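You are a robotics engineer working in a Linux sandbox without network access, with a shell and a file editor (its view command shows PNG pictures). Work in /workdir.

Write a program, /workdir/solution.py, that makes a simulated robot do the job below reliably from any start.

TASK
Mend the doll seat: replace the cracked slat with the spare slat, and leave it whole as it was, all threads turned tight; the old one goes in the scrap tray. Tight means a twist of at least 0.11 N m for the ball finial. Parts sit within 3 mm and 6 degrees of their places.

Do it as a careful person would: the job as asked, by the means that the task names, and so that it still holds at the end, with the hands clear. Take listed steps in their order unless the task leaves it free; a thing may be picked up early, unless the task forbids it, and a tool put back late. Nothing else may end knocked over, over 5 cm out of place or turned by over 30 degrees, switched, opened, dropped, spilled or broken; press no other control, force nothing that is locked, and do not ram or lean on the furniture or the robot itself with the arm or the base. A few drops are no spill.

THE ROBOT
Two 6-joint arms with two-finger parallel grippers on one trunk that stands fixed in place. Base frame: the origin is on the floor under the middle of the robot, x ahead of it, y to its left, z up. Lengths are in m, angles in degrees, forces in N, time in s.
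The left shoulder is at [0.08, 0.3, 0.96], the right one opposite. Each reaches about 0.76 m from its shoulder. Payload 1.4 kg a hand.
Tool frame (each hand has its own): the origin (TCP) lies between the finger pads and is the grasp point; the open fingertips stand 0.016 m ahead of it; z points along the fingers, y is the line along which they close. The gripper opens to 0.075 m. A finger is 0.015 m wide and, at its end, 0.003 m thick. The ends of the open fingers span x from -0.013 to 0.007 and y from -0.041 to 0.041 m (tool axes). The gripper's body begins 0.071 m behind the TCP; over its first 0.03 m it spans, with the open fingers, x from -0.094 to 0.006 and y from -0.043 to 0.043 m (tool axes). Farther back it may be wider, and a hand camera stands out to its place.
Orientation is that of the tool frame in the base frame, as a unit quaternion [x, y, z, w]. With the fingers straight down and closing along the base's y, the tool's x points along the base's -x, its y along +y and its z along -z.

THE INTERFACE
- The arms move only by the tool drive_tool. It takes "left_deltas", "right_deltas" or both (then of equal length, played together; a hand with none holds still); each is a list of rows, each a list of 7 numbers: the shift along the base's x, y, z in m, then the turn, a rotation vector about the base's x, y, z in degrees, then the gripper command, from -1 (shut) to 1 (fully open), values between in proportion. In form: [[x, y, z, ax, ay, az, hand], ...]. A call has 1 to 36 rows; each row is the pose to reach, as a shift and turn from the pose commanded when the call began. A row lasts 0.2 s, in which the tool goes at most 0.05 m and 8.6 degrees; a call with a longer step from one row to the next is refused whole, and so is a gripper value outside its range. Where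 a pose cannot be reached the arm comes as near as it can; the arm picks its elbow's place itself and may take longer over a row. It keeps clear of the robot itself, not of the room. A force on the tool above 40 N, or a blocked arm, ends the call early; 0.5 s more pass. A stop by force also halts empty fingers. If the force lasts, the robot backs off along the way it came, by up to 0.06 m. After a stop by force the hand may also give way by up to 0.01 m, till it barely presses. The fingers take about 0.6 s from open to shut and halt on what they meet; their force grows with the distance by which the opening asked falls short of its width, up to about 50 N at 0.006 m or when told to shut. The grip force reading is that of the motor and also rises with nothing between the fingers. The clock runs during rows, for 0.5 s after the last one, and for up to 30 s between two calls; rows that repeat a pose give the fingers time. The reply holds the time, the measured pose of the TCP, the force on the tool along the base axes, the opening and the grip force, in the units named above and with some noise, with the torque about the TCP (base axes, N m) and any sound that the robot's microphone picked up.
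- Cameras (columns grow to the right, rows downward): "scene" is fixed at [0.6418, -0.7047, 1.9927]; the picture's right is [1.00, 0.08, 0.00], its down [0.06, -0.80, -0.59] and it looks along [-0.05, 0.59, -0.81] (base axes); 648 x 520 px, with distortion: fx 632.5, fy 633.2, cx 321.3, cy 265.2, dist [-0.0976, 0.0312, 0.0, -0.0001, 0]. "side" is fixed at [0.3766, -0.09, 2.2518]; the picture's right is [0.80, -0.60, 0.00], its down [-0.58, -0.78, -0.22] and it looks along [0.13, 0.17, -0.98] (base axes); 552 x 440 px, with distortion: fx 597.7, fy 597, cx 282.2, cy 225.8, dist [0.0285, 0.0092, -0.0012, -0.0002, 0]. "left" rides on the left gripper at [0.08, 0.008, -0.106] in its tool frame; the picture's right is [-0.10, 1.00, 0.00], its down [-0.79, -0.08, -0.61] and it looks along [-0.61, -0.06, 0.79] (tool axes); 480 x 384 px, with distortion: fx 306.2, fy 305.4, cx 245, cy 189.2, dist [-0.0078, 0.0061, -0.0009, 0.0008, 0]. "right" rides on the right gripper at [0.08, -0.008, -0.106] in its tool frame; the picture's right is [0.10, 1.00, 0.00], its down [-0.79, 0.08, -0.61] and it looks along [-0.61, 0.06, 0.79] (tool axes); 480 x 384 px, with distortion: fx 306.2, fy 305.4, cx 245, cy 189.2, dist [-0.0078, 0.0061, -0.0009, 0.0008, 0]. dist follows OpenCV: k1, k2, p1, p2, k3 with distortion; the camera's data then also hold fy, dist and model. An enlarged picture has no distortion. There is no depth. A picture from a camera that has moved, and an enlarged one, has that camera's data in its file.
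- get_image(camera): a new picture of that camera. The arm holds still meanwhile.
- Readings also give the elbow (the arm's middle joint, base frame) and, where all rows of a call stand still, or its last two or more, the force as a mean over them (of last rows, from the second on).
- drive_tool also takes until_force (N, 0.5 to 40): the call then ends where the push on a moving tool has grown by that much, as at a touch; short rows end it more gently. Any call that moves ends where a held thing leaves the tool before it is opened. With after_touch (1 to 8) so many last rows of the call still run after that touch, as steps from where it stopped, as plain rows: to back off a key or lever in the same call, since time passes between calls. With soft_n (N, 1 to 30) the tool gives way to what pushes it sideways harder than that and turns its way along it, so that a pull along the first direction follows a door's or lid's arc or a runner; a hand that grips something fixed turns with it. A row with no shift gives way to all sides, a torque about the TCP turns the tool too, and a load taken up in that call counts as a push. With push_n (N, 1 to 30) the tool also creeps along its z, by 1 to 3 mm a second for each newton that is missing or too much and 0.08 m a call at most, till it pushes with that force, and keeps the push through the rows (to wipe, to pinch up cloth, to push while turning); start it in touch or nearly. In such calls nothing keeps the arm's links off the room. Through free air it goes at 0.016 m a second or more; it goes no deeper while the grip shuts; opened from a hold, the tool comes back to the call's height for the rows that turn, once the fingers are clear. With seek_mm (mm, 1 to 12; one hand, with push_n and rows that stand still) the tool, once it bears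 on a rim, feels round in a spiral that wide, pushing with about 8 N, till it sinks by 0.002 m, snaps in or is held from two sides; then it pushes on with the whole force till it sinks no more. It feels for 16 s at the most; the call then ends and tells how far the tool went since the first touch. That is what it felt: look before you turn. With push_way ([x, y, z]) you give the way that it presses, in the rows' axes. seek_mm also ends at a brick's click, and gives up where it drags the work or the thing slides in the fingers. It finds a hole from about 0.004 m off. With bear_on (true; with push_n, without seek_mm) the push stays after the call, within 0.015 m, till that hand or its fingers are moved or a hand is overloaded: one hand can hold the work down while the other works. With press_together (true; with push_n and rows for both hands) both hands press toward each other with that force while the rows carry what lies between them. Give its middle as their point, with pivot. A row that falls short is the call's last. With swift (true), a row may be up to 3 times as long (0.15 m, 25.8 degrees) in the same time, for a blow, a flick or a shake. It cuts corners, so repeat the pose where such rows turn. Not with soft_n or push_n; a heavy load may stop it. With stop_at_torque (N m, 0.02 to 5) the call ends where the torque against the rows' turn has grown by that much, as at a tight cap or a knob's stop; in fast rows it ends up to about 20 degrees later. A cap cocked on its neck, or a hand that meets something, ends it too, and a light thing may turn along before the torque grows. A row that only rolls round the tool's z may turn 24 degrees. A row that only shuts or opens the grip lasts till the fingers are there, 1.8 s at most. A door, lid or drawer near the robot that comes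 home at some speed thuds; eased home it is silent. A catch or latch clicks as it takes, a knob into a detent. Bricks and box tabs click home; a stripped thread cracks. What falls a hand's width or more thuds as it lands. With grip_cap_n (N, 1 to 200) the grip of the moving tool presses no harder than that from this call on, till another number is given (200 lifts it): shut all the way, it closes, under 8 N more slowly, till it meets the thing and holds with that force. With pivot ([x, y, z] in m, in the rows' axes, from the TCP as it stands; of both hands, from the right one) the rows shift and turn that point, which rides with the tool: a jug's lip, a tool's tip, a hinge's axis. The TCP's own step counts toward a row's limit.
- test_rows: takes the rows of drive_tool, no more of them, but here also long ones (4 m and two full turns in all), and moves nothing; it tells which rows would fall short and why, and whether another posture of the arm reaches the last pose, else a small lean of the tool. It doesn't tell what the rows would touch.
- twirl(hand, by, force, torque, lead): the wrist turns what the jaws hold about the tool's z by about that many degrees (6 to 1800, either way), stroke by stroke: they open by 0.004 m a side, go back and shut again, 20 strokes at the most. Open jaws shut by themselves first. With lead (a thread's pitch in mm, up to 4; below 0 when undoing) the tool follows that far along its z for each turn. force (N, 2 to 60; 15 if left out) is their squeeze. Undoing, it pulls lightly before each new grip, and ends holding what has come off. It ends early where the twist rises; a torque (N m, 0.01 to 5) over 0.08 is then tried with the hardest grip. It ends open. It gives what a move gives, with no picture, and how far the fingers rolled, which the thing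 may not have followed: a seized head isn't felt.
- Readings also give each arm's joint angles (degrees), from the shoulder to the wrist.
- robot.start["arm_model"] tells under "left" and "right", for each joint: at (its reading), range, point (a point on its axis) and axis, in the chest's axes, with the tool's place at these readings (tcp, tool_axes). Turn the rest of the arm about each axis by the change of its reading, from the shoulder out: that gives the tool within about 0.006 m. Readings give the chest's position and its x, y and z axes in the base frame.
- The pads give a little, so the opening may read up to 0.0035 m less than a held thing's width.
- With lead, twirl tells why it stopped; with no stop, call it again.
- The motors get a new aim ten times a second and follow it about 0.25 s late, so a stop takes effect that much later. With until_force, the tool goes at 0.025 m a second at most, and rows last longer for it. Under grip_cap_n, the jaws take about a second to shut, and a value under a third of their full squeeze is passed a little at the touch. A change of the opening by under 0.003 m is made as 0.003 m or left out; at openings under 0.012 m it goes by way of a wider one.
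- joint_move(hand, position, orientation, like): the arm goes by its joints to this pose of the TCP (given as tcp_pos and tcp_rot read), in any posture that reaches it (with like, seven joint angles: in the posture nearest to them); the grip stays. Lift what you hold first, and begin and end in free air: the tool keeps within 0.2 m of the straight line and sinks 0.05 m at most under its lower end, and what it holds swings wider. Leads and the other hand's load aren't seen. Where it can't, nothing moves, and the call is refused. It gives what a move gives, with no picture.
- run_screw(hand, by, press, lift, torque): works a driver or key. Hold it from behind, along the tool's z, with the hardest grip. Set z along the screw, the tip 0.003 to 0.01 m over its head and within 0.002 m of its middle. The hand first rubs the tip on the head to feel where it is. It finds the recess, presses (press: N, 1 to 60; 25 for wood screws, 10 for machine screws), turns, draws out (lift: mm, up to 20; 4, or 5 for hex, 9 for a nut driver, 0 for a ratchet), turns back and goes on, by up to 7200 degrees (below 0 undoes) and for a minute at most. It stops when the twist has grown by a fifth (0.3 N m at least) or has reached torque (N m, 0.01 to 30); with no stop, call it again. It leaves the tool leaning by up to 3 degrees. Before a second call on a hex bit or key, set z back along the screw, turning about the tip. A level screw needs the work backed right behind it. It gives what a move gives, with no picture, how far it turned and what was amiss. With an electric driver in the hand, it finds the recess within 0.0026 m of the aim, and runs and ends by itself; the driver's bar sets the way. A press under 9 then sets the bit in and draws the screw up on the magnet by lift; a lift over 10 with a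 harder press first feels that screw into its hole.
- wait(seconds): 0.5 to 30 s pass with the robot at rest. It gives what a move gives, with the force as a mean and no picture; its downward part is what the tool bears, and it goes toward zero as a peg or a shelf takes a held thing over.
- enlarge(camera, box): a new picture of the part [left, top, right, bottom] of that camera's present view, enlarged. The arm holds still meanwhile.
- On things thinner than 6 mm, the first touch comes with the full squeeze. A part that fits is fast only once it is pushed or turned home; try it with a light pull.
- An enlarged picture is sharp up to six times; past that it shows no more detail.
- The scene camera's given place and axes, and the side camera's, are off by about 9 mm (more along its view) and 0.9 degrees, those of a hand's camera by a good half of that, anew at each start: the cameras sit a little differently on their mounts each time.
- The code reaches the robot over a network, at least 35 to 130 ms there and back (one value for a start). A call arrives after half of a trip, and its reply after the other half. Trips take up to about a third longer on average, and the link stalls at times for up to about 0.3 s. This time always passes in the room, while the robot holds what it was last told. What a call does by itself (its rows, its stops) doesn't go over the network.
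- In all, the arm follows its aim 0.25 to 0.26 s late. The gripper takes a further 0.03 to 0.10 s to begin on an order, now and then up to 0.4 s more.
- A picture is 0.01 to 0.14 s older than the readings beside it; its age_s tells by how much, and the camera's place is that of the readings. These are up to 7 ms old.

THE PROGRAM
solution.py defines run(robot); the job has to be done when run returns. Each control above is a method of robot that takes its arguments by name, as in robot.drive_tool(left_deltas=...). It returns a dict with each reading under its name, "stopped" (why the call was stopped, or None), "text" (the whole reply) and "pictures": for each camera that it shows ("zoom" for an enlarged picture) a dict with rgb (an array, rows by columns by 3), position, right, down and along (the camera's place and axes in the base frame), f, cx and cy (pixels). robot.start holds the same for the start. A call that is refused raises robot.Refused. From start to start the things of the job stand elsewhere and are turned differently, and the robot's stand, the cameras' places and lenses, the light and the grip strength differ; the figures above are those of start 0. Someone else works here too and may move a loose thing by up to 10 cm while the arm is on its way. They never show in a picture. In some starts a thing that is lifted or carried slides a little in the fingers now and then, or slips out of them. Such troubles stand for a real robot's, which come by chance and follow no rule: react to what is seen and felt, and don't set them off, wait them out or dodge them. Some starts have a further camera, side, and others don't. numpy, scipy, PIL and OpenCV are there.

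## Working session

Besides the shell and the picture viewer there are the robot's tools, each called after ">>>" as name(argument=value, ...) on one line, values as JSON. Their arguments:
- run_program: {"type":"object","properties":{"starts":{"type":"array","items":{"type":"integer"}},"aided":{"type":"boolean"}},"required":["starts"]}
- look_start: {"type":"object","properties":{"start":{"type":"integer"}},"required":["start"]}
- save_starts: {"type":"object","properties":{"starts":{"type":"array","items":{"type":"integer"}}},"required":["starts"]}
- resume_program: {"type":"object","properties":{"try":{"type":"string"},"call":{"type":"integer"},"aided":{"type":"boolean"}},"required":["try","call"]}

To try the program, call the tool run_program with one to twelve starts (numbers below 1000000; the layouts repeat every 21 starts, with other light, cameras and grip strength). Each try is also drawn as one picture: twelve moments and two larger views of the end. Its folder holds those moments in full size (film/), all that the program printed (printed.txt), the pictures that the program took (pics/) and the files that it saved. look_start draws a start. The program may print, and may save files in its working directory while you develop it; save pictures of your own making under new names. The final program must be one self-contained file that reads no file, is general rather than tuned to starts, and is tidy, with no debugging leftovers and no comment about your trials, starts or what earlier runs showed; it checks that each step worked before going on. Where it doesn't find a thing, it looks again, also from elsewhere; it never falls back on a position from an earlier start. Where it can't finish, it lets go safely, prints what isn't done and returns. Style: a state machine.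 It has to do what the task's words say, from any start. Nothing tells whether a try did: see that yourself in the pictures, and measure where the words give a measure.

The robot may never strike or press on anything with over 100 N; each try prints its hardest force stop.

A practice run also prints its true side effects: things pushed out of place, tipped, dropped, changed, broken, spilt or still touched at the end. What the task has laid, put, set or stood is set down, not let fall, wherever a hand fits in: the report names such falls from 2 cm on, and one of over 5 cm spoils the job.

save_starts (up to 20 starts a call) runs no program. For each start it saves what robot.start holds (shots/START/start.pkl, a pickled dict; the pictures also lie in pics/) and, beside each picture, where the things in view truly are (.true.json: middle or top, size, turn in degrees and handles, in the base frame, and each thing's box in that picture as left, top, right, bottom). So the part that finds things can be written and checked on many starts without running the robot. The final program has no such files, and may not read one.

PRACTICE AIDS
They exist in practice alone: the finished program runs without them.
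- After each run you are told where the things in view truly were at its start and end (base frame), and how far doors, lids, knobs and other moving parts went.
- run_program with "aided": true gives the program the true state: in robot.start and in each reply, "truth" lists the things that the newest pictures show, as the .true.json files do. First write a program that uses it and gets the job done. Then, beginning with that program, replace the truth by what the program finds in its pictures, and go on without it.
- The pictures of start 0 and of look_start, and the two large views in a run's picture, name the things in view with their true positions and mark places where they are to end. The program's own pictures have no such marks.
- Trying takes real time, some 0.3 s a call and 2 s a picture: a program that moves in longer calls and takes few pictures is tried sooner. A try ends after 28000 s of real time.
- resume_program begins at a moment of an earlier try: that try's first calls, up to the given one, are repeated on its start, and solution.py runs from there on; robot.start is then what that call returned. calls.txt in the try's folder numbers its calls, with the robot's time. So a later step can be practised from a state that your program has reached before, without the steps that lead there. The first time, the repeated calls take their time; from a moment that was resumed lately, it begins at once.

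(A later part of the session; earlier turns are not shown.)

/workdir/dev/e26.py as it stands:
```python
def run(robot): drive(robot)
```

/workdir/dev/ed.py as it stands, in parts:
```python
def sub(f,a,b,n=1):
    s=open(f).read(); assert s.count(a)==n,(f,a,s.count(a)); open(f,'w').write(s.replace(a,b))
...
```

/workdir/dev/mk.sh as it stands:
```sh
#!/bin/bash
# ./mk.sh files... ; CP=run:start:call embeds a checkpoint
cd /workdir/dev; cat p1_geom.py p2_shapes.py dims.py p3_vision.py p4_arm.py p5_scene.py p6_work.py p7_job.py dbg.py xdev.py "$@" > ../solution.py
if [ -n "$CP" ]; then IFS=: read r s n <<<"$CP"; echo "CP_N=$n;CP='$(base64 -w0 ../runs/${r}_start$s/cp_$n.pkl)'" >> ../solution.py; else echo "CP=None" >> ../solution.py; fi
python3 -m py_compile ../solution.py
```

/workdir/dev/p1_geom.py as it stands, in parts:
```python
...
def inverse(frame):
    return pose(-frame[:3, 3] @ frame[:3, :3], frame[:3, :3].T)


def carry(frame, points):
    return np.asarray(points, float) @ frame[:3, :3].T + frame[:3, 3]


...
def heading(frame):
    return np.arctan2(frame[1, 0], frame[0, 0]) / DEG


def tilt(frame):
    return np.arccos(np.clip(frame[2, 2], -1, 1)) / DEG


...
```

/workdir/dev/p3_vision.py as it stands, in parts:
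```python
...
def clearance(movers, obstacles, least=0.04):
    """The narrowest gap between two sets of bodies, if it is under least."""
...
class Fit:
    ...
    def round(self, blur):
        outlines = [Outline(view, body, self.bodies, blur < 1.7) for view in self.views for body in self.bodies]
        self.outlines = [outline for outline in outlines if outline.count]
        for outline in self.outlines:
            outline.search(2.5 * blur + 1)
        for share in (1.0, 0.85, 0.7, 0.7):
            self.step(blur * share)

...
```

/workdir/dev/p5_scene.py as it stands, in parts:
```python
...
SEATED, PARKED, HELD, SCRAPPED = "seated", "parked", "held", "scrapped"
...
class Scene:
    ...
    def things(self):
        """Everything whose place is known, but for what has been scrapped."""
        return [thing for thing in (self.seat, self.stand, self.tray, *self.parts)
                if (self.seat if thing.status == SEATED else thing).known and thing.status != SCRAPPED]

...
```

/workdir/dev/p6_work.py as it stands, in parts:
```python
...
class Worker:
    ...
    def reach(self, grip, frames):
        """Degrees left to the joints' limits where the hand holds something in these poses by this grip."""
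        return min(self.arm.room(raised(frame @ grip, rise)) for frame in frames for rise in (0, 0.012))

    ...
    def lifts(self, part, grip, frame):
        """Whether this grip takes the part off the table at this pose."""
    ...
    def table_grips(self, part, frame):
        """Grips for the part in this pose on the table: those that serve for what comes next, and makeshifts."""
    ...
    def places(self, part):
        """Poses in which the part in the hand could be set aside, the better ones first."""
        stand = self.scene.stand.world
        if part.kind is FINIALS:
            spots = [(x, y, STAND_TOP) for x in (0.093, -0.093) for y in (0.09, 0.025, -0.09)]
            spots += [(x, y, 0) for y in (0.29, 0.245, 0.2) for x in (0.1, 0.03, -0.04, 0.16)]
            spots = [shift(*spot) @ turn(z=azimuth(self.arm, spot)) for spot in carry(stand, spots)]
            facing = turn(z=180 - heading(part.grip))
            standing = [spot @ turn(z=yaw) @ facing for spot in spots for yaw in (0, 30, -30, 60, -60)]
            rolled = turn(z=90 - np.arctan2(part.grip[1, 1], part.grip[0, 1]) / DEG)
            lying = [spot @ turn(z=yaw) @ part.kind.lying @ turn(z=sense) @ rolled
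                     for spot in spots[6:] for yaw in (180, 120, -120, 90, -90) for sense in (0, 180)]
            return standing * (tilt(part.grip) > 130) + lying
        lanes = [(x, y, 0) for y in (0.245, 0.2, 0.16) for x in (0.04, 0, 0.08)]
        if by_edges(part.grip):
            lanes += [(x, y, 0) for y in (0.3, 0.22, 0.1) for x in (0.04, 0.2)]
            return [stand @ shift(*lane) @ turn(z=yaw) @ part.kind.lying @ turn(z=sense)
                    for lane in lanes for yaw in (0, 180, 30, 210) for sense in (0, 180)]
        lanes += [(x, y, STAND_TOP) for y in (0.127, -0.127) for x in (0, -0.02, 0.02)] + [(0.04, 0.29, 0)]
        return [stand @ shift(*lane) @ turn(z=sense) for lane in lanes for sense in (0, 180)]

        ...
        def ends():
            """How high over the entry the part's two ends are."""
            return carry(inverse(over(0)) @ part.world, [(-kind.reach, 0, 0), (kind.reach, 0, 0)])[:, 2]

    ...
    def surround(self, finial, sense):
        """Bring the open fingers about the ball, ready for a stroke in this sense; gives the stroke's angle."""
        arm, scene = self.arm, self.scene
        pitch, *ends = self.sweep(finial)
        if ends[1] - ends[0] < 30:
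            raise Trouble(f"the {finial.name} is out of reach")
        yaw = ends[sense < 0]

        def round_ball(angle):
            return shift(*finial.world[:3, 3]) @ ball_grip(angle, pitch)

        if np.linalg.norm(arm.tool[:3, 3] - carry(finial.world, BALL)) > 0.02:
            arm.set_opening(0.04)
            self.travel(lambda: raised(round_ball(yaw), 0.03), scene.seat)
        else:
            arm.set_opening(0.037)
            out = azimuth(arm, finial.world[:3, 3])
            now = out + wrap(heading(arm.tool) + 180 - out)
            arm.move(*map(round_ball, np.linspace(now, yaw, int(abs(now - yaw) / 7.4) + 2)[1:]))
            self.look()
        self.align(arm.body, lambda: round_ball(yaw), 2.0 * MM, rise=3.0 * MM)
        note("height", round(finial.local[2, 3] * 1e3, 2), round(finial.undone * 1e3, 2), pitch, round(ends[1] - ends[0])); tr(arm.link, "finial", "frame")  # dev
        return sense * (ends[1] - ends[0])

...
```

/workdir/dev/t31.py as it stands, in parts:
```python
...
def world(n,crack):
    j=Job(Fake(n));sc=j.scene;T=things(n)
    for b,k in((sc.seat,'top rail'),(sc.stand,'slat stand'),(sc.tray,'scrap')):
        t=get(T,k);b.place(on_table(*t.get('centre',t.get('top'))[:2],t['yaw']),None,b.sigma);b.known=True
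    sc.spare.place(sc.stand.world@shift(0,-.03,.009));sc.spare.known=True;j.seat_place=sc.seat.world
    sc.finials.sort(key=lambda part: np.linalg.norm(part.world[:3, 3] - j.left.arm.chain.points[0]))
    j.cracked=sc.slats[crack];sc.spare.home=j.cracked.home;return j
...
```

```bash
cd /workdir/dev; cat ed.py; python3 - <<'E'
from ed import *
sub('p6_work.py',"return standing * (tilt(part.grip) > 130) + lying","return standing + lying if tilt(part.grip) > 130 else lying")
sub('p6_work.py',"yaw = ends[sense < 0]","yaw = ends[0] if sense > 0 else ends[1]")
E
./mk.sh e26.py; time python3 t31.py plain
```

```text
def sub(f,a,b,n=1):
    s=open(f).read(); assert s.count(a)==n,(f,a,s.count(a)); open(f,'w').write(s.replace(a,b))
def between(f,a,b,new):
    s=open(f).read(); assert s.count(a)==1,(f,a,s.count(a)); i=s.index(a); k=s.index(b,i+1) if b else len(s); open(f,'w').write(s[:i]+new+s[k:])
0 False 15 the spare slat is out of reach 4 ['hand:ls', 'scra:ls', 'fetc:ss']
1 True 29 None 7 
2 True 27 None 6 
3 True 27 None 5 
4 False 15 the spare slat is out of reach 3 ['hand:ls', 'scra:ls', 'fetc:ss']
5 False 15 the spare slat is out of reach 3 ['hand:ls', 'scra:ls', 'fetc:ss']
6 True 27 None 6 
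7 False 15 the spare slat is out of reach 3 ['hand:ls', 'scra:ls', 'fetc:ss']
8 False 15 the spare slat is out of reach 3 ['hand:ls', 'scra:ls', 'fetc:ss']
9 False 15 the spare slat is out of reach 3 ['hand:ls', 'scra:ls', 'fetc:ss']
10 False 15 the spare slat is out of reach 3 ['hand:ls', 'scra:ls', 'fetc:ss']
11 False 15 the spare slat is out of reach 4 ['hand:ls', 'scra:ls', 'fetc:ss']
12 True 27 None 7 
13 False 15 the spare slat is out of reach 3 ['hand:ls', 'scra:ls', 'fetc:ss']
14 True 27 None 6 
15 True 27 None 5 
16 True 29 None 7 
17 True 30 None 6 
18 False 15 the spare slat is out of reach 3 ['hand:ls', 'scra:ls', 'fetc:ss']
19 True 29 None 7 
20 True 27 None 6 
real	1m39.117s
user	1m37.331s
sys	0m0.086s
```

```bash
cd /workdir/dev; cat p2_shapes.py p3_vision.py
```

```text
# ---------------------------------------------------------------- shapes (sizes in mm)

UNKNOWN, GREEN, WOOD, IVORY, STEEL, RED, HAND = range(7)


class Solid:
    """A convex piece of one material."""

    def __init__(self, points, material):
        self.material = material
        points = np.asarray(points, float) * MM
        hull = ConvexHull(points)
        self.points = points[hull.vertices]
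        first = np.unique(hull.equations.round(6), axis=0, return_index=True)[1]
        self.planes = hull.equations[first]
        self.centre = (points.min(0) + points.max(0)) / 2
        self.radius = np.linalg.norm(points - self.centre, axis=1).max()
        normal = hull.equations[:, :3]
        edges = []
        for face, others in enumerate(hull.neighbors):
            for corner, other in enumerate(others):
                if other > face and normal[face] @ normal[other] < 0.99999:
                    ends = np.delete(hull.simplices[face], corner)
                    edges.append([points[ends[0]], points[ends[1]], normal[face], normal[other]])
        self.edges = np.array(edges)
        along = [np.linspace(a, b, int(np.linalg.norm(b - a) / 0.008) + 2)[1:-1] for a, b in self.edges[:, :2]]
        self.rim = np.concatenate([self.points] + along)

    def distance(self, points):
        """At least how far outside each point lies; below zero inside."""
        return (points @ self.planes[:, :3].T + self.planes[:, 3]).max(-1)

    def hit(self, origin, rays):
        """Distance along each unit ray (inf where it misses) and the normal there."""
        reach = np.full(len(rays), np.inf)
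        normals = np.zeros((len(rays), 3))
        to_centre = self.centre - origin
        near = np.nonzero(to_centre @ to_centre - (rays @ to_centre) ** 2 < self.radius ** 2)[0]
        if len(near):
            slope = rays[near] @ self.planes[:, :3].T
            slope[np.abs(slope) < 1e-12] = 1e-12
            cross = -(self.planes[:, :3] @ origin + self.planes[:, 3]) / slope
            entries = np.where(slope < 0, cross, -np.inf)
            entry = entries.max(1)
            inside = (entry > 0) & (entry < np.where(slope > 0, cross, np.inf).min(1))
            reach[near[inside]] = entry[inside]
            normals[near[inside]] = self.planes[entries.argmax(1)[inside], :3]
        return reach, normals


def block(xs, ys, zs, material, bevel=0.0):
    """A box; bevel is cut off all its edges."""
    points = []
    for full in range(3):
        ranges = [sorted(ends) for ends in (xs, ys, zs)]
        ranges = [(a, b) if i == full else (a + bevel, b - bevel) for i, (a, b) in enumerate(ranges)]
        points += [(x, y, z) for x in ranges[0] for y in ranges[1] for z in ranges[2]]
    return Solid(np.unique(points, axis=0), material)


def plate(outline, half_thickness, material):
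    """A convex outline in x and z, drawn out along y."""
    return Solid([(x, y, z) for x, z in outline for y in (-half_thickness, half_thickness)], material)


def turned(profile, material, x=0.0, y=0.0, sides=24):
    """A convex profile of (radius, z) spun about the upright through x, y."""
    angles = np.arange(sides) * 2 * np.pi / sides
    grow = 2 / (1 + np.cos(np.pi / sides))
    return Solid([(x + grow * r * np.cos(a), y + grow * r * np.sin(a), z) for r, z in profile for a in angles],
                 material)

#DIMS


# ---------------------------------------------------------------- pictures and pose fitting

class Body:
    """A frame, with or without a shape, whose pose in its parent is known up to sigma."""

    def __init__(self, local, shape=(), parent=None, sigma=None):
        self.shape = shape
        self.place(local, parent, sigma)

    def place(self, local, parent=None, sigma=None):
        self.local, self.expected, self.parent, self.sigma = local, local, parent, sigma

    @property
    def world(self):
        return self.local if self.parent is None else self.parent.world @ self.local

    def lineage(self):
        return [self] + (self.parent.lineage() if self.parent else [])


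def clearance(movers, obstacles, least=0.04):
    """The narrowest gap between two sets of bodies, if it is under least."""
    for mover in movers:
        for obstacle in obstacles:
            there = inverse(obstacle.world) @ mover.world
            back = inverse(there)
            for one in mover.shape:
                centre = carry(there, one.centre)
                for other in obstacle.shape:
                    if other.distance(centre) < one.radius + least:
                        least = min(least, other.distance(carry(there, one.rim)).min(),
                                    one.distance(carry(back, other.rim)).min())
    return least


def ramp(values, low, high):
    return np.clip((values - low) / (high - low), 0, 1)


def chroma(rgb):
    logs = np.log(rgb + 8)
    return np.stack([logs[..., 1] - logs[..., 0], logs[..., 1] - logs[..., 2]], -1)


class View:
    """One picture without its distortion, its material maps and the camera that took it."""

    def __init__(self, picture, camera, neutral=None, screens=()):
        self.camera, self.screens = camera, list(screens)
        self.focal = np.array([picture["f"], picture.get("fy", picture["f"])])
        self.middle = np.array([picture["cx"], picture["cy"]]) - 0.5
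        self.rgb = np.asarray(picture["rgb"], np.float32)
        self.size = np.array(self.rgb.shape[1::-1])
        if "dist" in picture:
            matrix = np.diag([*self.focal, 1.0])
            matrix[:2, 2] = self.middle
            maps = cv2.initUndistortRectifyMap(matrix, np.array(picture["dist"], float), None, matrix,
                                               tuple(self.size), cv2.CV_32FC1)
            self.rgb = cv2.remap(self.rgb, *maps, cv2.INTER_CUBIC, borderMode=cv2.BORDER_REPLICATE).clip(0, 255)
        smooth = cv2.GaussianBlur(self.rgb, (0, 0), 0.9)
        colour = chroma(smooth)
        self.neutral = self.table_colour(smooth, colour) if neutral is None else neutral
        cool, yellow = np.moveaxis(colour - self.neutral, -1, 0)
        green, lit = cool + 0.55 * yellow, ramp(smooth[..., 1], 10, 20)
        self.maps = {GREEN: ramp(green, 0.10, 0.15) * ramp(yellow, 0.04, 0.11) * ramp(smooth[..., 0], 245, 230) * lit,
                     RED: ramp(green, -0.2, -0.32) * lit}
        plain = 1 - np.maximum(self.maps[GREEN], self.maps[RED])
        self.maps[WOOD] = plain * ramp(yellow, 0.07, 0.13) * ramp(green, -0.13, -0.07) * lit
        self.maps[IVORY] = plain * np.maximum(ramp(yellow, 0.33, 0.26), ramp(green, 0.05, 0.02)) * lit
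        self.maps[STEEL] = plain

    @staticmethod
    def table_colour(rgb, colour):
        """The commonest chroma among the fairly bright, greyish pixels."""
        grey = (rgb.max(2) < 245) & (rgb[..., 1] > 0.6 * np.percentile(rgb[..., 1], 70))
        grey &= (np.abs(colour[..., 0] + 0.07) < 0.13) & (np.abs(colour[..., 1] - 0.08) < 0.16)
        if grey.sum() < 100:
            return np.array([-0.07, 0.08])
        samples = colour[grey][::5]
        mode = np.median(samples, 0)
        for _ in range(5):
            weights = np.exp(-((samples - mode) ** 2).sum(1) / (2 * 0.025 ** 2)) + 1e-9
            mode = weights @ samples / weights.sum()
        return mode

    def project(self, points):
        local = carry(inverse(self.camera.world), points)
        return local[..., :2] / np.maximum(local[..., 2:], 1e-3) * self.focal + self.middle

    def rays(self, pixels):
        local = np.c_[(np.atleast_2d(pixels) - self.middle) / self.focal, np.ones(len(np.atleast_2d(pixels)))]
        return local / np.linalg.norm(local, axis=1, keepdims=True) @ self.camera.world[:3, :3].T

    def contains(self, pixels, border=0):
        return ((pixels >= border) & (pixels <= self.size - 1 - border)).all(-1)

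    def shows(self, point):
        return bool(self.contains(self.project(point)))

    def box(self, point, zoom):
        """The part of the picture round this point that is to be enlarged."""
        half = self.size / 2 / zoom
        middle = np.clip(self.project(point), half, self.size - half)
        return [*(middle - half), *(middle + half)]

    def cast(self, bodies, pixels):
        """Distance, material and normal of what these pixels should show."""
        rays = self.rays(pixels)
        reach, material, normal = np.full(len(rays), np.inf), np.zeros(len(rays), int), np.zeros((len(rays), 3))
        for body in list(bodies) + self.screens:
            frame = body.world
            origin, local = carry(inverse(frame), self.camera.world[:3, 3]), rays @ frame[:3, :3]
            for solid in body.shape:
                distance, face = solid.hit(origin, local)
                nearer = distance < reach
                reach[nearer], material[nearer] = distance[nearer], solid.material
                normal[nearer] = face[nearer] @ frame[:3, :3].T
        return reach, material, normal


def read_image(image, pixels):
    return cv2.remap(image, pixels.astype(np.float32), None, cv2.INTER_LINEAR, borderMode=cv2.BORDER_REPLICATE)


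class Outline:
    """Points on those edges of one body that a view should show, and where it does show them."""

    SPACING = 5.0
    STEP = 0.5

    def __init__(self, view, body, bodies, creases):
        self.view, self.body = view, body
        frame, eye = body.world, view.camera.world[:3, 3]
        edges = np.concatenate([solid.edges for solid in body.shape])
        sight = carry(inverse(frame), eye) - edges[:, 0]
        facing = np.einsum("ij,ikj->ik", sight, edges[:, 2:]) > 0
        sharp = np.einsum("ij,ij->i", edges[:, 2], edges[:, 3]) < 0.6
        depth = carry(inverse(view.camera.world) @ frame, edges[:, :2])[..., 2]
        edges = edges[((facing.sum(1) == 1) | (facing.all(1) & sharp)) & (depth.min(1) > 0.02)]
        ends = view.project(carry(frame, edges[:, :2]))
        lengths = np.linalg.norm(ends[:, 1] - ends[:, 0], axis=1) + 1e-9
        walked = np.cumsum(lengths)
        marks = np.arange(self.SPACING / 2, lengths.sum(), self.SPACING)
        index = np.searchsorted(walked, marks)
        part = 1 - (walked[index] - marks) / lengths[index]
        points = edges[index, 0] + part[:, None] * (edges[index, 1] - edges[index, 0])
        pixels = view.project(carry(frame, points))
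        keep = view.contains(pixels, 4)
        index, points, pixels = index[keep], points[keep], pixels[keep]
        self.count = 0
        if not len(points):
            return
        along = (ends[index, 1] - ends[index, 0]) / lengths[index, None]
        across = along[:, ::-1] * [-1, 1]
        sides = np.concatenate([pixels + k * across for k in (-0.2, 0.2, -2.0, 2.0, -4.0, 4.0)])
        reach, material, normal = view.cast(bodies, sides)
        reach, material, normal = reach.reshape(6, -1), material.reshape(6, -1), normal.reshape(6, -1, 3)
        distance = np.linalg.norm(carry(frame, points) - eye, axis=1)
        keep = (np.abs(reach[:2].min(0) - distance) < 1.5 * MM + 2 * distance / view.focal[0])
        keep &= (material != HAND).all(0) & (material[2] == material[0]) & (material[3] == material[1])
        border = material[0] != material[1]
        bend = np.einsum("ij,ij->i", normal[2], normal[3]) < 0.8
        even = np.einsum("kij,kij->ki", normal[:2], normal[2:4]).min(0) > 0.9
        keep &= border | (creases & bend & even)
        self.points, self.pixels, self.across = points[keep], pixels[keep], across[keep]
        self.materials, self.border, self.count = material[:2, keep], border[keep], int(keep.sum())

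    def search(self, reach):
        """Score every place within reach pixels across each edge point."""
        view, pad = self.view, int(2 / self.STEP)
        places = np.arange(-np.ceil(reach) - 2, np.ceil(reach) + 2 + self.STEP / 2, self.STEP)
        line = self.pixels[:, None] + places[:, None] * self.across[:, None]
        along = (self.across[:, ::-1] * [-1, 1])[:, None]

        def profile(image):
            return sum(read_image(image, line + k * along) for k in (-1.6, 0, 1.6)) / 3

        rgb = profile(view.rgb)
        change = (rgb[:, pad + 1:1 - pad] - rgb[:, pad - 1:-1 - pad]) + 0.5 * (
            rgb[:, pad + 2:2 - pad] - rgb[:, pad - 2:-2 - pad])
        level = (rgb[:, :-2 * pad] + rgb[:, 2 * pad:]).mean(2) / 2 + 15
        grey = change.mean(2, keepdims=True)
        contrast = np.sqrt(grey[..., 0] ** 2 + 2 * ((change - grey) ** 2).mean(2))
        left, right = contrast[:, :-2], contrast[:, 2:]
        centre = contrast[:, 1:-1]
        peak = (centre >= left) & (centre > right)
        nudge = np.where(peak, (left - right) / (2 * np.minimum(left + right - 2 * centre, -1e-6)), 0)
        self.places = places[pad + 1:-pad - 1] + nudge * self.STEP
        strength = centre / level[:, 1:-1]
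        fit = np.ones_like(strength)
        maps = {material: profile(view.maps[material]) for material in set(self.materials.ravel()) - {UNKNOWN}}
        for side, part in enumerate((slice(1, -2 * pad - 1), slice(2 * pad + 1, -1))):
            mine, other = self.materials[side], self.materials[1 - side]
            for material, shown in maps.items():
                fit[mine == material] *= 0.04 + 0.96 * shown[mine == material][:, part]
                if material in (GREEN, WOOD, RED):
                    rows = (mine == UNKNOWN) & (other == material)
                    fit[rows] *= 1 - 0.96 * shown[rows][:, part]
        self.scores = peak * fit * strength ** 2 / (strength ** 2 + 0.1 ** 2) * view.contains(line[:, pad + 1:-pad - 1], 1)

    def pull(self, blur):
        """How far each point is from the edge it most likely belongs to, and how sure that is."""
        now = ((self.view.project(carry(self.body.world, self.points)) - self.pixels) * self.across).sum(1)
        misses = self.places - now[:, None]
        weights = self.scores * np.exp(-0.5 * (misses / blur) ** 2)
        total = weights.sum(1)
        return (weights * misses).sum(1) / (total + 1e-9), total / (total + 0.15)

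    def slopes(self, free):
        """Change of each point's place across its edge with each free pose."""
        camera = self.view.camera.world
        world = carry(self.body.world, self.points)
        local = carry(inverse(camera), world)
        scaled = self.across * self.view.focal / local[:, 2:]
        push = np.c_[scaled, -(scaled * local[:, :2]).sum(1) / local[:, 2]] @ camera[:3, :3].T
        result = np.zeros((self.count, 6 * len(free)))
        for sign, chain in ((1, self.body.lineage()), (-1, self.view.camera.lineage())):
            for body in chain:
                if body in free:
                    frame, at = body.world, 6 * free.index(body)
                    result[:, at:at + 3] += sign * push @ frame[:3, :3]
                    result[:, at + 3:at + 6] += sign * np.cross(world - frame[:3, 3], push) @ frame[:3, :3]
        return result


class Fit:
    """Moves every body and camera that has a sigma until the modelled edges lie on the pictured ones."""

    def __init__(self, views, bodies, blur=8.0):
        self.views, self.bodies = views, bodies
        chains = [b for start in list(bodies) + [v.camera for v in views] for b in start.lineage()]
        self.free = [b for b in dict.fromkeys(chains) if b.sigma is not None]
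        while blur > 1.0:
            self.round(blur)
            blur *= 0.55
        self.round(0.8)

    def round(self, blur):
        outlines = [Outline(view, body, self.bodies, blur < 1.7) for view in self.views for body in self.bodies]
        self.outlines = [outline for outline in outlines if outline.count]
        for outline in self.outlines:
            outline.search(2.5 * blur + 1)
        for share in (1.0, 0.85, 0.7, 0.7):
            self.step(blur * share)

    def step(self, blur):
        trust = np.concatenate([body.sigma ** -2.0 for body in self.free])
        drift = np.concatenate([gap(np.eye(4), inverse(body.expected) @ body.local) for body in self.free])
        matrix, vector = np.diag(trust), -trust * drift
        for outline in self.outlines:
            miss, sure = outline.pull(blur)
            slopes = outline.slopes(self.free)
            weights = sure * np.where(outline.border, 1.0, 0.5) / (0.5 + blur) ** 2
            matrix += slopes.T @ (slopes * weights[:, None])
            vector += slopes.T @ (weights * miss)
        self.covariance = np.linalg.inv(matrix)
        for body, change in zip(self.free, (self.covariance @ vector).reshape(-1, 6)):
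            body.local = body.local @ moved(np.eye(4), change)

    def support(self, *bodies):
        """How many of these bodies' expected border points lie on an edge, and how many are expected."""
        found = [outline.pull(1.0)[1][outline.border] > 0.5 for outline in self.outlines if outline.body in bodies]
        found = np.concatenate(found) if found else np.zeros(0)
        return int(found.sum()), len(found)

    def score(self, bodies=None):
        """Edge points found, less those missed; creases count half."""
        return sum(((outline.pull(1.0)[1] - 0.4) * np.where(outline.border, 1.0, 0.5)).sum()
                   for outline in self.outlines if bodies is None or outline.body in bodies)


CELL = 0.008
AREA = np.stack(np.meshgrid(np.arange(-0.05, 1.05, CELL), np.arange(-0.6, 0.95, CELL), indexing="ij"), -1)


def marks(root, bodies):
    """Points spread through the coloured solids of a group, in its root's frame, by material and height."""
    found = {}
    for body in bodies:
        for solid in body.shape:
            if solid.material in (GREEN, WOOD, RED):
                ranges = zip(solid.points.min(0), solid.points.max(0))
                axes = [np.linspace(a, b, 2 * int((b - a) / 0.018 + 1) + 1)[1::2] for a, b in ranges]
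                points = np.stack(np.meshgrid(*axes), -1).reshape(-1, 3)
                frame = pose(root.world[:3, 3] * [0, 0, 1], root.world[:3, :3]) @ inverse(root.world) @ body.world
                for point in carry(frame, points[solid.distance(points) < 2 * MM]):
                    found.setdefault((solid.material, round(point[2] / 0.015) * 0.015), []).append(point[:2])
    return found


def guesses(view, root, bodies, others, count):
    """The likeliest poses of a group that keeps its height and its way up, judged by its colours alone."""
    pixels = np.stack(np.meshgrid(*[np.arange(0, size, 4) for size in view.size]), -1)
    known = view.cast(others, pixels.reshape(-1, 2))[1].reshape(pixels.shape[:2])
    coloured = np.maximum(view.maps[GREEN], view.maps[WOOD])
    pad, (rows, columns) = 24, AREA.shape[:2]
    turns = np.arange(0, 360, 10)
    scores = np.zeros((len(turns), rows, columns), np.float32)
    for (material, height), points in marks(root, bodies).items():
        hidden = cv2.dilate(np.isin(known, (material, HAND)).astype(np.float32), np.ones((3, 3)))
        hidden = cv2.resize(hidden, tuple(view.size))
        image = (1.6 * view.maps[material] + 0.4 * coloured * (material != RED) - 1) * (1 - hidden)
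        at = view.project(np.dstack([AREA, np.full((rows, columns), height)]))
        layer = np.pad(read_image(cv2.blur(image, (5, 5)), at) * view.contains(at), pad)
        for score, angle in zip(scores, turns):
            for i, j in np.round(np.array(points) @ turn(z=angle)[:2, :2].T / CELL).astype(int) + pad:
                score += layer[i:i + rows, j:j + columns]
    found = []
    for _ in range(count):
        k, i, j = np.unravel_index(scores.argmax(), scores.shape)
        frame = shift(*AREA[i, j], root.world[2, 3]) @ turn(z=turns[k]) @ pose(matrix=root.world[:3, :3])
        found.append((float(scores[k, i, j]), frame))
        scores[np.arange(k - 2, k + 3) % len(turns), max(i - 4, 0):i + 5, max(j - 4, 0):j + 5] = -np.inf
    return found


def ball_guesses(view, others, radius, height, count):
    """The likeliest places of a pale ball with its middle at this height, judged by its round outline."""
    pixels = np.stack(np.meshgrid(*[np.arange(6, size - 6, 2) for size in view.size]), -1)
    rays, eye = view.rays(pixels.reshape(-1, 2)).reshape(*pixels.shape[:2], 3), view.camera.world[:3, 3]
    middles = eye + rays * (height - eye[2]) / np.minimum(rays[..., 2:], -0.3)
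    across = np.cross(rays, view.camera.world[:3, 1])
    across /= np.linalg.norm(across, axis=2, keepdims=True)
    image, steps, pale = np.log(cv2.GaussianBlur(view.rgb, (0, 0), 0.8) + 10), [], []
    for angle in np.arange(16) * np.pi / 8:
        out = radius * (np.cos(angle) * across + np.sin(angle) * np.cross(rays, across))
        inner, outer = view.project(middles + 0.8 * out), view.project(middles + 1.2 * out)
        steps.append(np.linalg.norm(read_image(image, inner) - read_image(image, outer), axis=2))
        pale.append(read_image(view.maps[IVORY], inner))
    known = view.cast(others, pixels[::2, ::2].reshape(-1, 2))[1].reshape(pixels[::2, ::2].shape[:2])
    hidden = cv2.dilate(np.isin(known, (IVORY, HAND)).astype(np.float32), np.ones((3, 3)))
    scores = np.percentile(steps, 25, axis=0) * np.mean(pale, axis=0) * (1 - cv2.resize(hidden, pixels.shape[1::-1]))
    found = []
    for _ in range(count):
        row, column = np.unravel_index(scores.argmax(), scores.shape)
        found.append((float(scores[row, column]), middles[row, column]))
        scores[np.linalg.norm(middles - middles[row, column], axis=2) < 2 * radius] = -1
    return found


def blemish(view, slat):
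    """How strongly a line across the slat's face stands out."""
    side = np.sign(carry(inverse(slat.world), view.camera.world[:3, 3])[1])
    x, z = np.meshgrid(np.arange(-0.05, 0.05, 0.0005), np.arange(0.011, 0.023, 0.0005))
    points = carry(slat.world, np.dstack([x, np.full_like(x, side * 0.004), z]))
    face = np.log(read_image(cv2.GaussianBlur(view.rgb, (0, 0), 1.2), view.project(points)) + 10)
    unevenness = np.linalg.norm(face - median_filter(face, (1, 25, 1)), axis=2)
    return float(np.median(unevenness.max(1)))
```

```bash
cd /workdir/dev; cat > t32.py <<'E'
from t31 import *
for n in range(21):
    j=world(n,0);sc=j.scene;T=things(n)
    w=j.left
    sp=[t for t in (T.values() if isinstance(T,dict) else T) if 'slat' in t['name'] and 'stand' not in t['name'] and t['centre'][2]<.78]
    loc=[(carry(inverse(sc.stand.world),t['centre'])*1e3).round() for t in sp]
    part=sc.spare;fr=part.world
    for p in (*sc.finials,sc.rail,*sc.slats): p.status=SCRAPPED
    good,mk=w.table_grips(part,fr)
    print(n,sc.stand.world[:2,3].round(2),round(heading(sc.stand.world)),loc,len(good),[(round(w.reach(g,[fr])),round(1e3*sc.clearance(fr@g,.026,ignore=[part]),1),w.lifts(part,g,fr)) for g in good[:4]])
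E
python3 t32.py; grep -n "def fetch" -A22 old5/p7_job.py old5/p6_work.py | head -60
```

```text
0 [0.23 0.36] -63 [array([  0., -30.,  26.])] 8 [(11, np.float64(-10.3), False), (12, np.float64(-11.1), False), (12, np.float64(-12.1), False), (12, np.float64(-10.9), False)]
1 [0.25 0.3 ] -38 [array([  1., -30.,  26.])] 8 [(9, np.float64(-29.4), False), (6, np.float64(-23.9), False), (9, np.float64(-31.0), False), (7, np.float64(-25.9), False)]
2 [0.28 0.44] -53 [array([ -0., -30.,  26.])] 8 [(27, np.float64(0.2), False), (25, np.float64(1.1), False), (27, np.float64(2.7), True), (25, np.float64(3.0), True)]
3 [0.31 0.31] -40 [array([ -1., -30.,  26.])] 8 [(23, np.float64(0.2), False), (21, np.float64(1.1), False), (23, np.float64(2.7), True), (21, np.float64(3.0), True)]
4 [0.22 0.31] -37 [array([  1., -29.,  26.])] 8 [(2, np.float64(-31.4), False), (0, np.float64(-28.7), False), (2, np.float64(-34.9), False), (0, np.float64(-30.7), False)]
5 [0.23 0.33] -54 [array([ -0., -29.,  26.])] 8 [(8, np.float64(-29.4), False), (7, np.float64(-23.9), False), (8, np.float64(-31.0), False), (7, np.float64(-25.9), False)]
6 [0.26 0.46] -61 [array([  0., -31.,  26.])] 8 [(12, np.float64(0.2), False), (10, np.float64(1.1), False), (12, np.float64(2.7), True), (10, np.float64(3.0), True)]
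7 [0.22 0.36] -53 [array([ -0., -30.,  26.])] 8 [(8, np.float64(-27.2), False), (8, np.float64(-25.0), False), (8, np.float64(-27.2), False), (8, np.float64(-25.4), False)]
8 [0.24 0.34] -47 [array([  0., -30.,  26.])] 8 [(9, np.float64(-29.4), False), (8, np.float64(-23.9), False), (9, np.float64(-32.6), False), (8, np.float64(-25.9), False)]
9 [0.21 0.3 ] -32 [array([  0., -31.,  26.])] 8 [(1, np.float64(-33.3), False), (-1, np.float64(-31.2), False), (2, np.float64(-34.9), False), (-1, np.float64(-31.2), False)]
10 [0.22 0.41] -48 [array([ -1., -30.,  26.])] 8 [(15, np.float64(-14.9), False), (15, np.float64(-20.5), False), (15, np.float64(-14.5), False), (15, np.float64(-19.9), False)]
11 [0.23 0.4 ] -54 [array([  0., -30.,  26.])] 8 [(16, np.float64(-6.2), False), (16, np.float64(-11.0), False), (16, np.float64(-5.6), False), (16, np.float64(-10.8), False)]
12 [0.34 0.43] -58 [array([  0., -30.,  26.])] 8 [(32, np.float64(0.2), False), (30, np.float64(1.1), False), (30, np.float64(3.0), True), (32, np.float64(2.7), True)]
13 [0.24 0.32] -60 [array([ -0., -30.,  26.])] 8 [(9, np.float64(-25.7), False), (8, np.float64(-20.9), False), (9, np.float64(-26.2), False), (8, np.float64(-20.9), False)]
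14 [0.3  0.38] -61 [array([  1., -30.,  26.])] 8 [(27, np.float64(1.1), False), (27, np.float64(3.0), True), (27, np.float64(0.2), False), (27, np.float64(2.7), True)]
15 [0.3 0.3] -52 [array([  0., -29.,  26.])] 8 [(21, np.float64(0.2), False), (19, np.float64(1.1), False), (21, np.float64(2.7), True), (19, np.float64(3.0), True)]
16 [0.24 0.32] -38 [array([ -0., -29.,  26.])] 8 [(7, np.float64(-31.2), False), (5, np.float64(-23.9), False), (7, np.float64(-34.7), False), (5, np.float64(-25.9), False)]
17 [0.23 0.47] -46 [array([  1., -30.,  26.])] 0 []
18 [0.22 0.3 ] -48 [array([  0., -30.,  26.])] 8 [(4, np.float64(-31.2), False), (2, np.float64(-25.2), False), (4, np.float64(-34.7), False), (2, np.float64(-25.9), False)]
19 [0.24 0.46] -63 [array([ -1., -30.,  26.])] 8 [(6, np.float64(0.2), False), (3, np.float64(1.1), False), (6, np.float64(2.7), False), (3, np.float64(3.0), False)]
20 [0.34 0.38] -49 [array([  1., -30.,  26.])] 0 []
old5/p7_job.py:119:    def fetch(self, part):
old5/p7_job.py-120-        self.left.take(part, self.left.grip_for(part))
old5/p7_job.py-121-        self.left.lift(part)
old5/p7_job.py-122-
old5/p7_job.py-123-    def fit(self, part):
old5/p7_job.py-124-        home = self.left.home_for(part)
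old5/p7_job.py-125-        self.left.enter(part, home)
old5/p7_job.py-126-        if part.kind is FINIALS:
old5/p7_job.py-127-            self.scene.put_home(part, self.scene.on_seat(part)[2, 3])
old5/p7_job.py-128-            part.undone = THREAD
old5/p7_job.py-129-            self.left.start_thread(part)
old5/p7_job.py-130-        else:
old5/p7_job.py-131-            self.left.slide_home(part, home)
old5/p7_job.py-132-
old5/p7_job.py-133-    def hand_over(self, slat):
old5/p7_job.py-134-        """Pass the slat, held flat between the shoulders, to the hand that reaches the tray."""
old5/p7_job.py-135-        left, right = self.left, self.right
old5/p7_job.py-136-        held = inverse(slat.local)
old5/p7_job.py-137-        grip = max((turn(z=sense) @ UPSIDE_DOWN @ shift(0.035, 0, 0.024) @ fingers_down(0, 20) for sense in (0, 180)),
old5/p7_job.py-138-                   key=lambda grip: grip[:3, 0] @ held[:3, 0])
old5/p7_job.py-139-        sense = turn(z=180 * (held[0, 0] > 0))
old5/p7_job.py-140-        meeting = max((shift(x, 0, 1.1) @ turn(z=yaw) @ turn(x=-90) @ sense for x in (0.38, 0.42, 0.46) for yaw in (0, 10)),
old5/p7_job.py-141-                      key=lambda frame: min(left.arm.room(frame @ held), right.arm.room(frame @ grip)))
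```

```bash
cd /workdir/dev; grep -n "TRUNK" old5/*.py p*.py dims.py; grep -n "def clearance" -A12 old5/p5_scene.py; grep -n "def grip_for" -A22 old5/p6_work.py; grep -n "spare" ../runs/035_start*/log.txt | grep "## cp" | head -20
```

```text
old5/dims.py:32:TRUNK=[block((-100,140),(-450,450),(840,920),HAND)]
old5/p4_arm.py:351:        screens = hand_pieces(tool, self.opening) + [Body(np.eye(4), TRUNK)]
old5/p5_scene.py:267:        return clearance(movers, [thing for thing in self.things if thing not in skipped] + [Body(np.eye(4), TRUNK)])
p4_arm.py:353:        screens = hand_pieces(tool, self.opening) + [Body(np.eye(4), TRUNK)]
p5_scene.py:213:        obstacles = [thing for thing in self.things if thing not in skipped] + [Body(np.eye(4), TRUNK)]
dims.py:56:TRUNK = [block((-100, 140), (-450, 450), (840, 920), HAND)]
262:    def clearance(self, tool, opening, load=(), ignore=()):
263-        """The gap that the hand at this pose, with its (part, grip) load, leaves to everything else."""
264-        hand = Body(tool, WRIST)
265-        movers = [hand, *hand_pieces(hand, opening)] + [Body(inverse(grip), part.shape, hand) for part, grip in load]
266-        skipped = [part for part, _ in load] + list(ignore)
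267-        return clearance(movers, [thing for thing in self.things if thing not in skipped] + [Body(np.eye(4), TRUNK)])
155:    def grip_for(self, part):
156-        """A grip for the parked part: one that also serves at the seat, else one nearer its far end."""
157-        if part.kind is FINIALS:
158-            pitch = self.sweep(part)[0]
159-            grips = [part.grip] + [ball_grip(yaw, pitch) for yaw in range(0, 360, 30)]
160-        else:
161-            grips = [grip for home in part.homes for grip in self.seat_grips(part, home)] + END_GRIPS
162-        for grip in grips:
163-            if self.lifts(part, grip, part.world):
164-                return grip
165-        raise Trouble(f"the {part.name} is out of reach")
166-
167-    def work_place(self):
168-        """Where the seat should stand for the work: where it is, unless the arm hardly gets over it there."""
169-        scene, seat = self.scene, self.scene.seat.world
170-        middle = shift(*carry(seat, SEAT_MIDDLE))
171-        inward = turn(z=azimuth(self.arm, seat[:3, 3]))[:3, 0]
172-
173-        def ease(place):
174-            if clearance([Body(place, FRAME)], [scene.stand, scene.tray]) < 0.015 and place is not seat:
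175-                return -90.0
176-            return min(EASY, *(max(self.reach(grip, part.course(place @ part.home)) for grip in part.kind.grips[:4])
177-                               for part in (scene.rail, scene.slats[0])))
../runs/035_start0/log.txt:343:## cp 469 fetch spare slat t=858.1
../runs/035_start0/log.txt:357:## cp 498 park spare slat t=892.8
../runs/035_start0/log.txt:368:## cp 516 fetch spare slat t=920.1
../runs/035_start0/log.txt:382:## cp 550 fit spare slat t=955.4
../runs/035_start5/log.txt:336:## cp 467 fetch spare slat t=851.6
../runs/035_start5/log.txt:346:## cp 487 park spare slat t=876.7
../runs/035_start5/log.txt:358:## cp 505 fetch spare slat t=897.8
../runs/035_start5/log.txt:368:## cp 525 park spare slat t=919.9
../runs/035_start5/log.txt:380:## cp 543 fetch spare slat t=940.6
```

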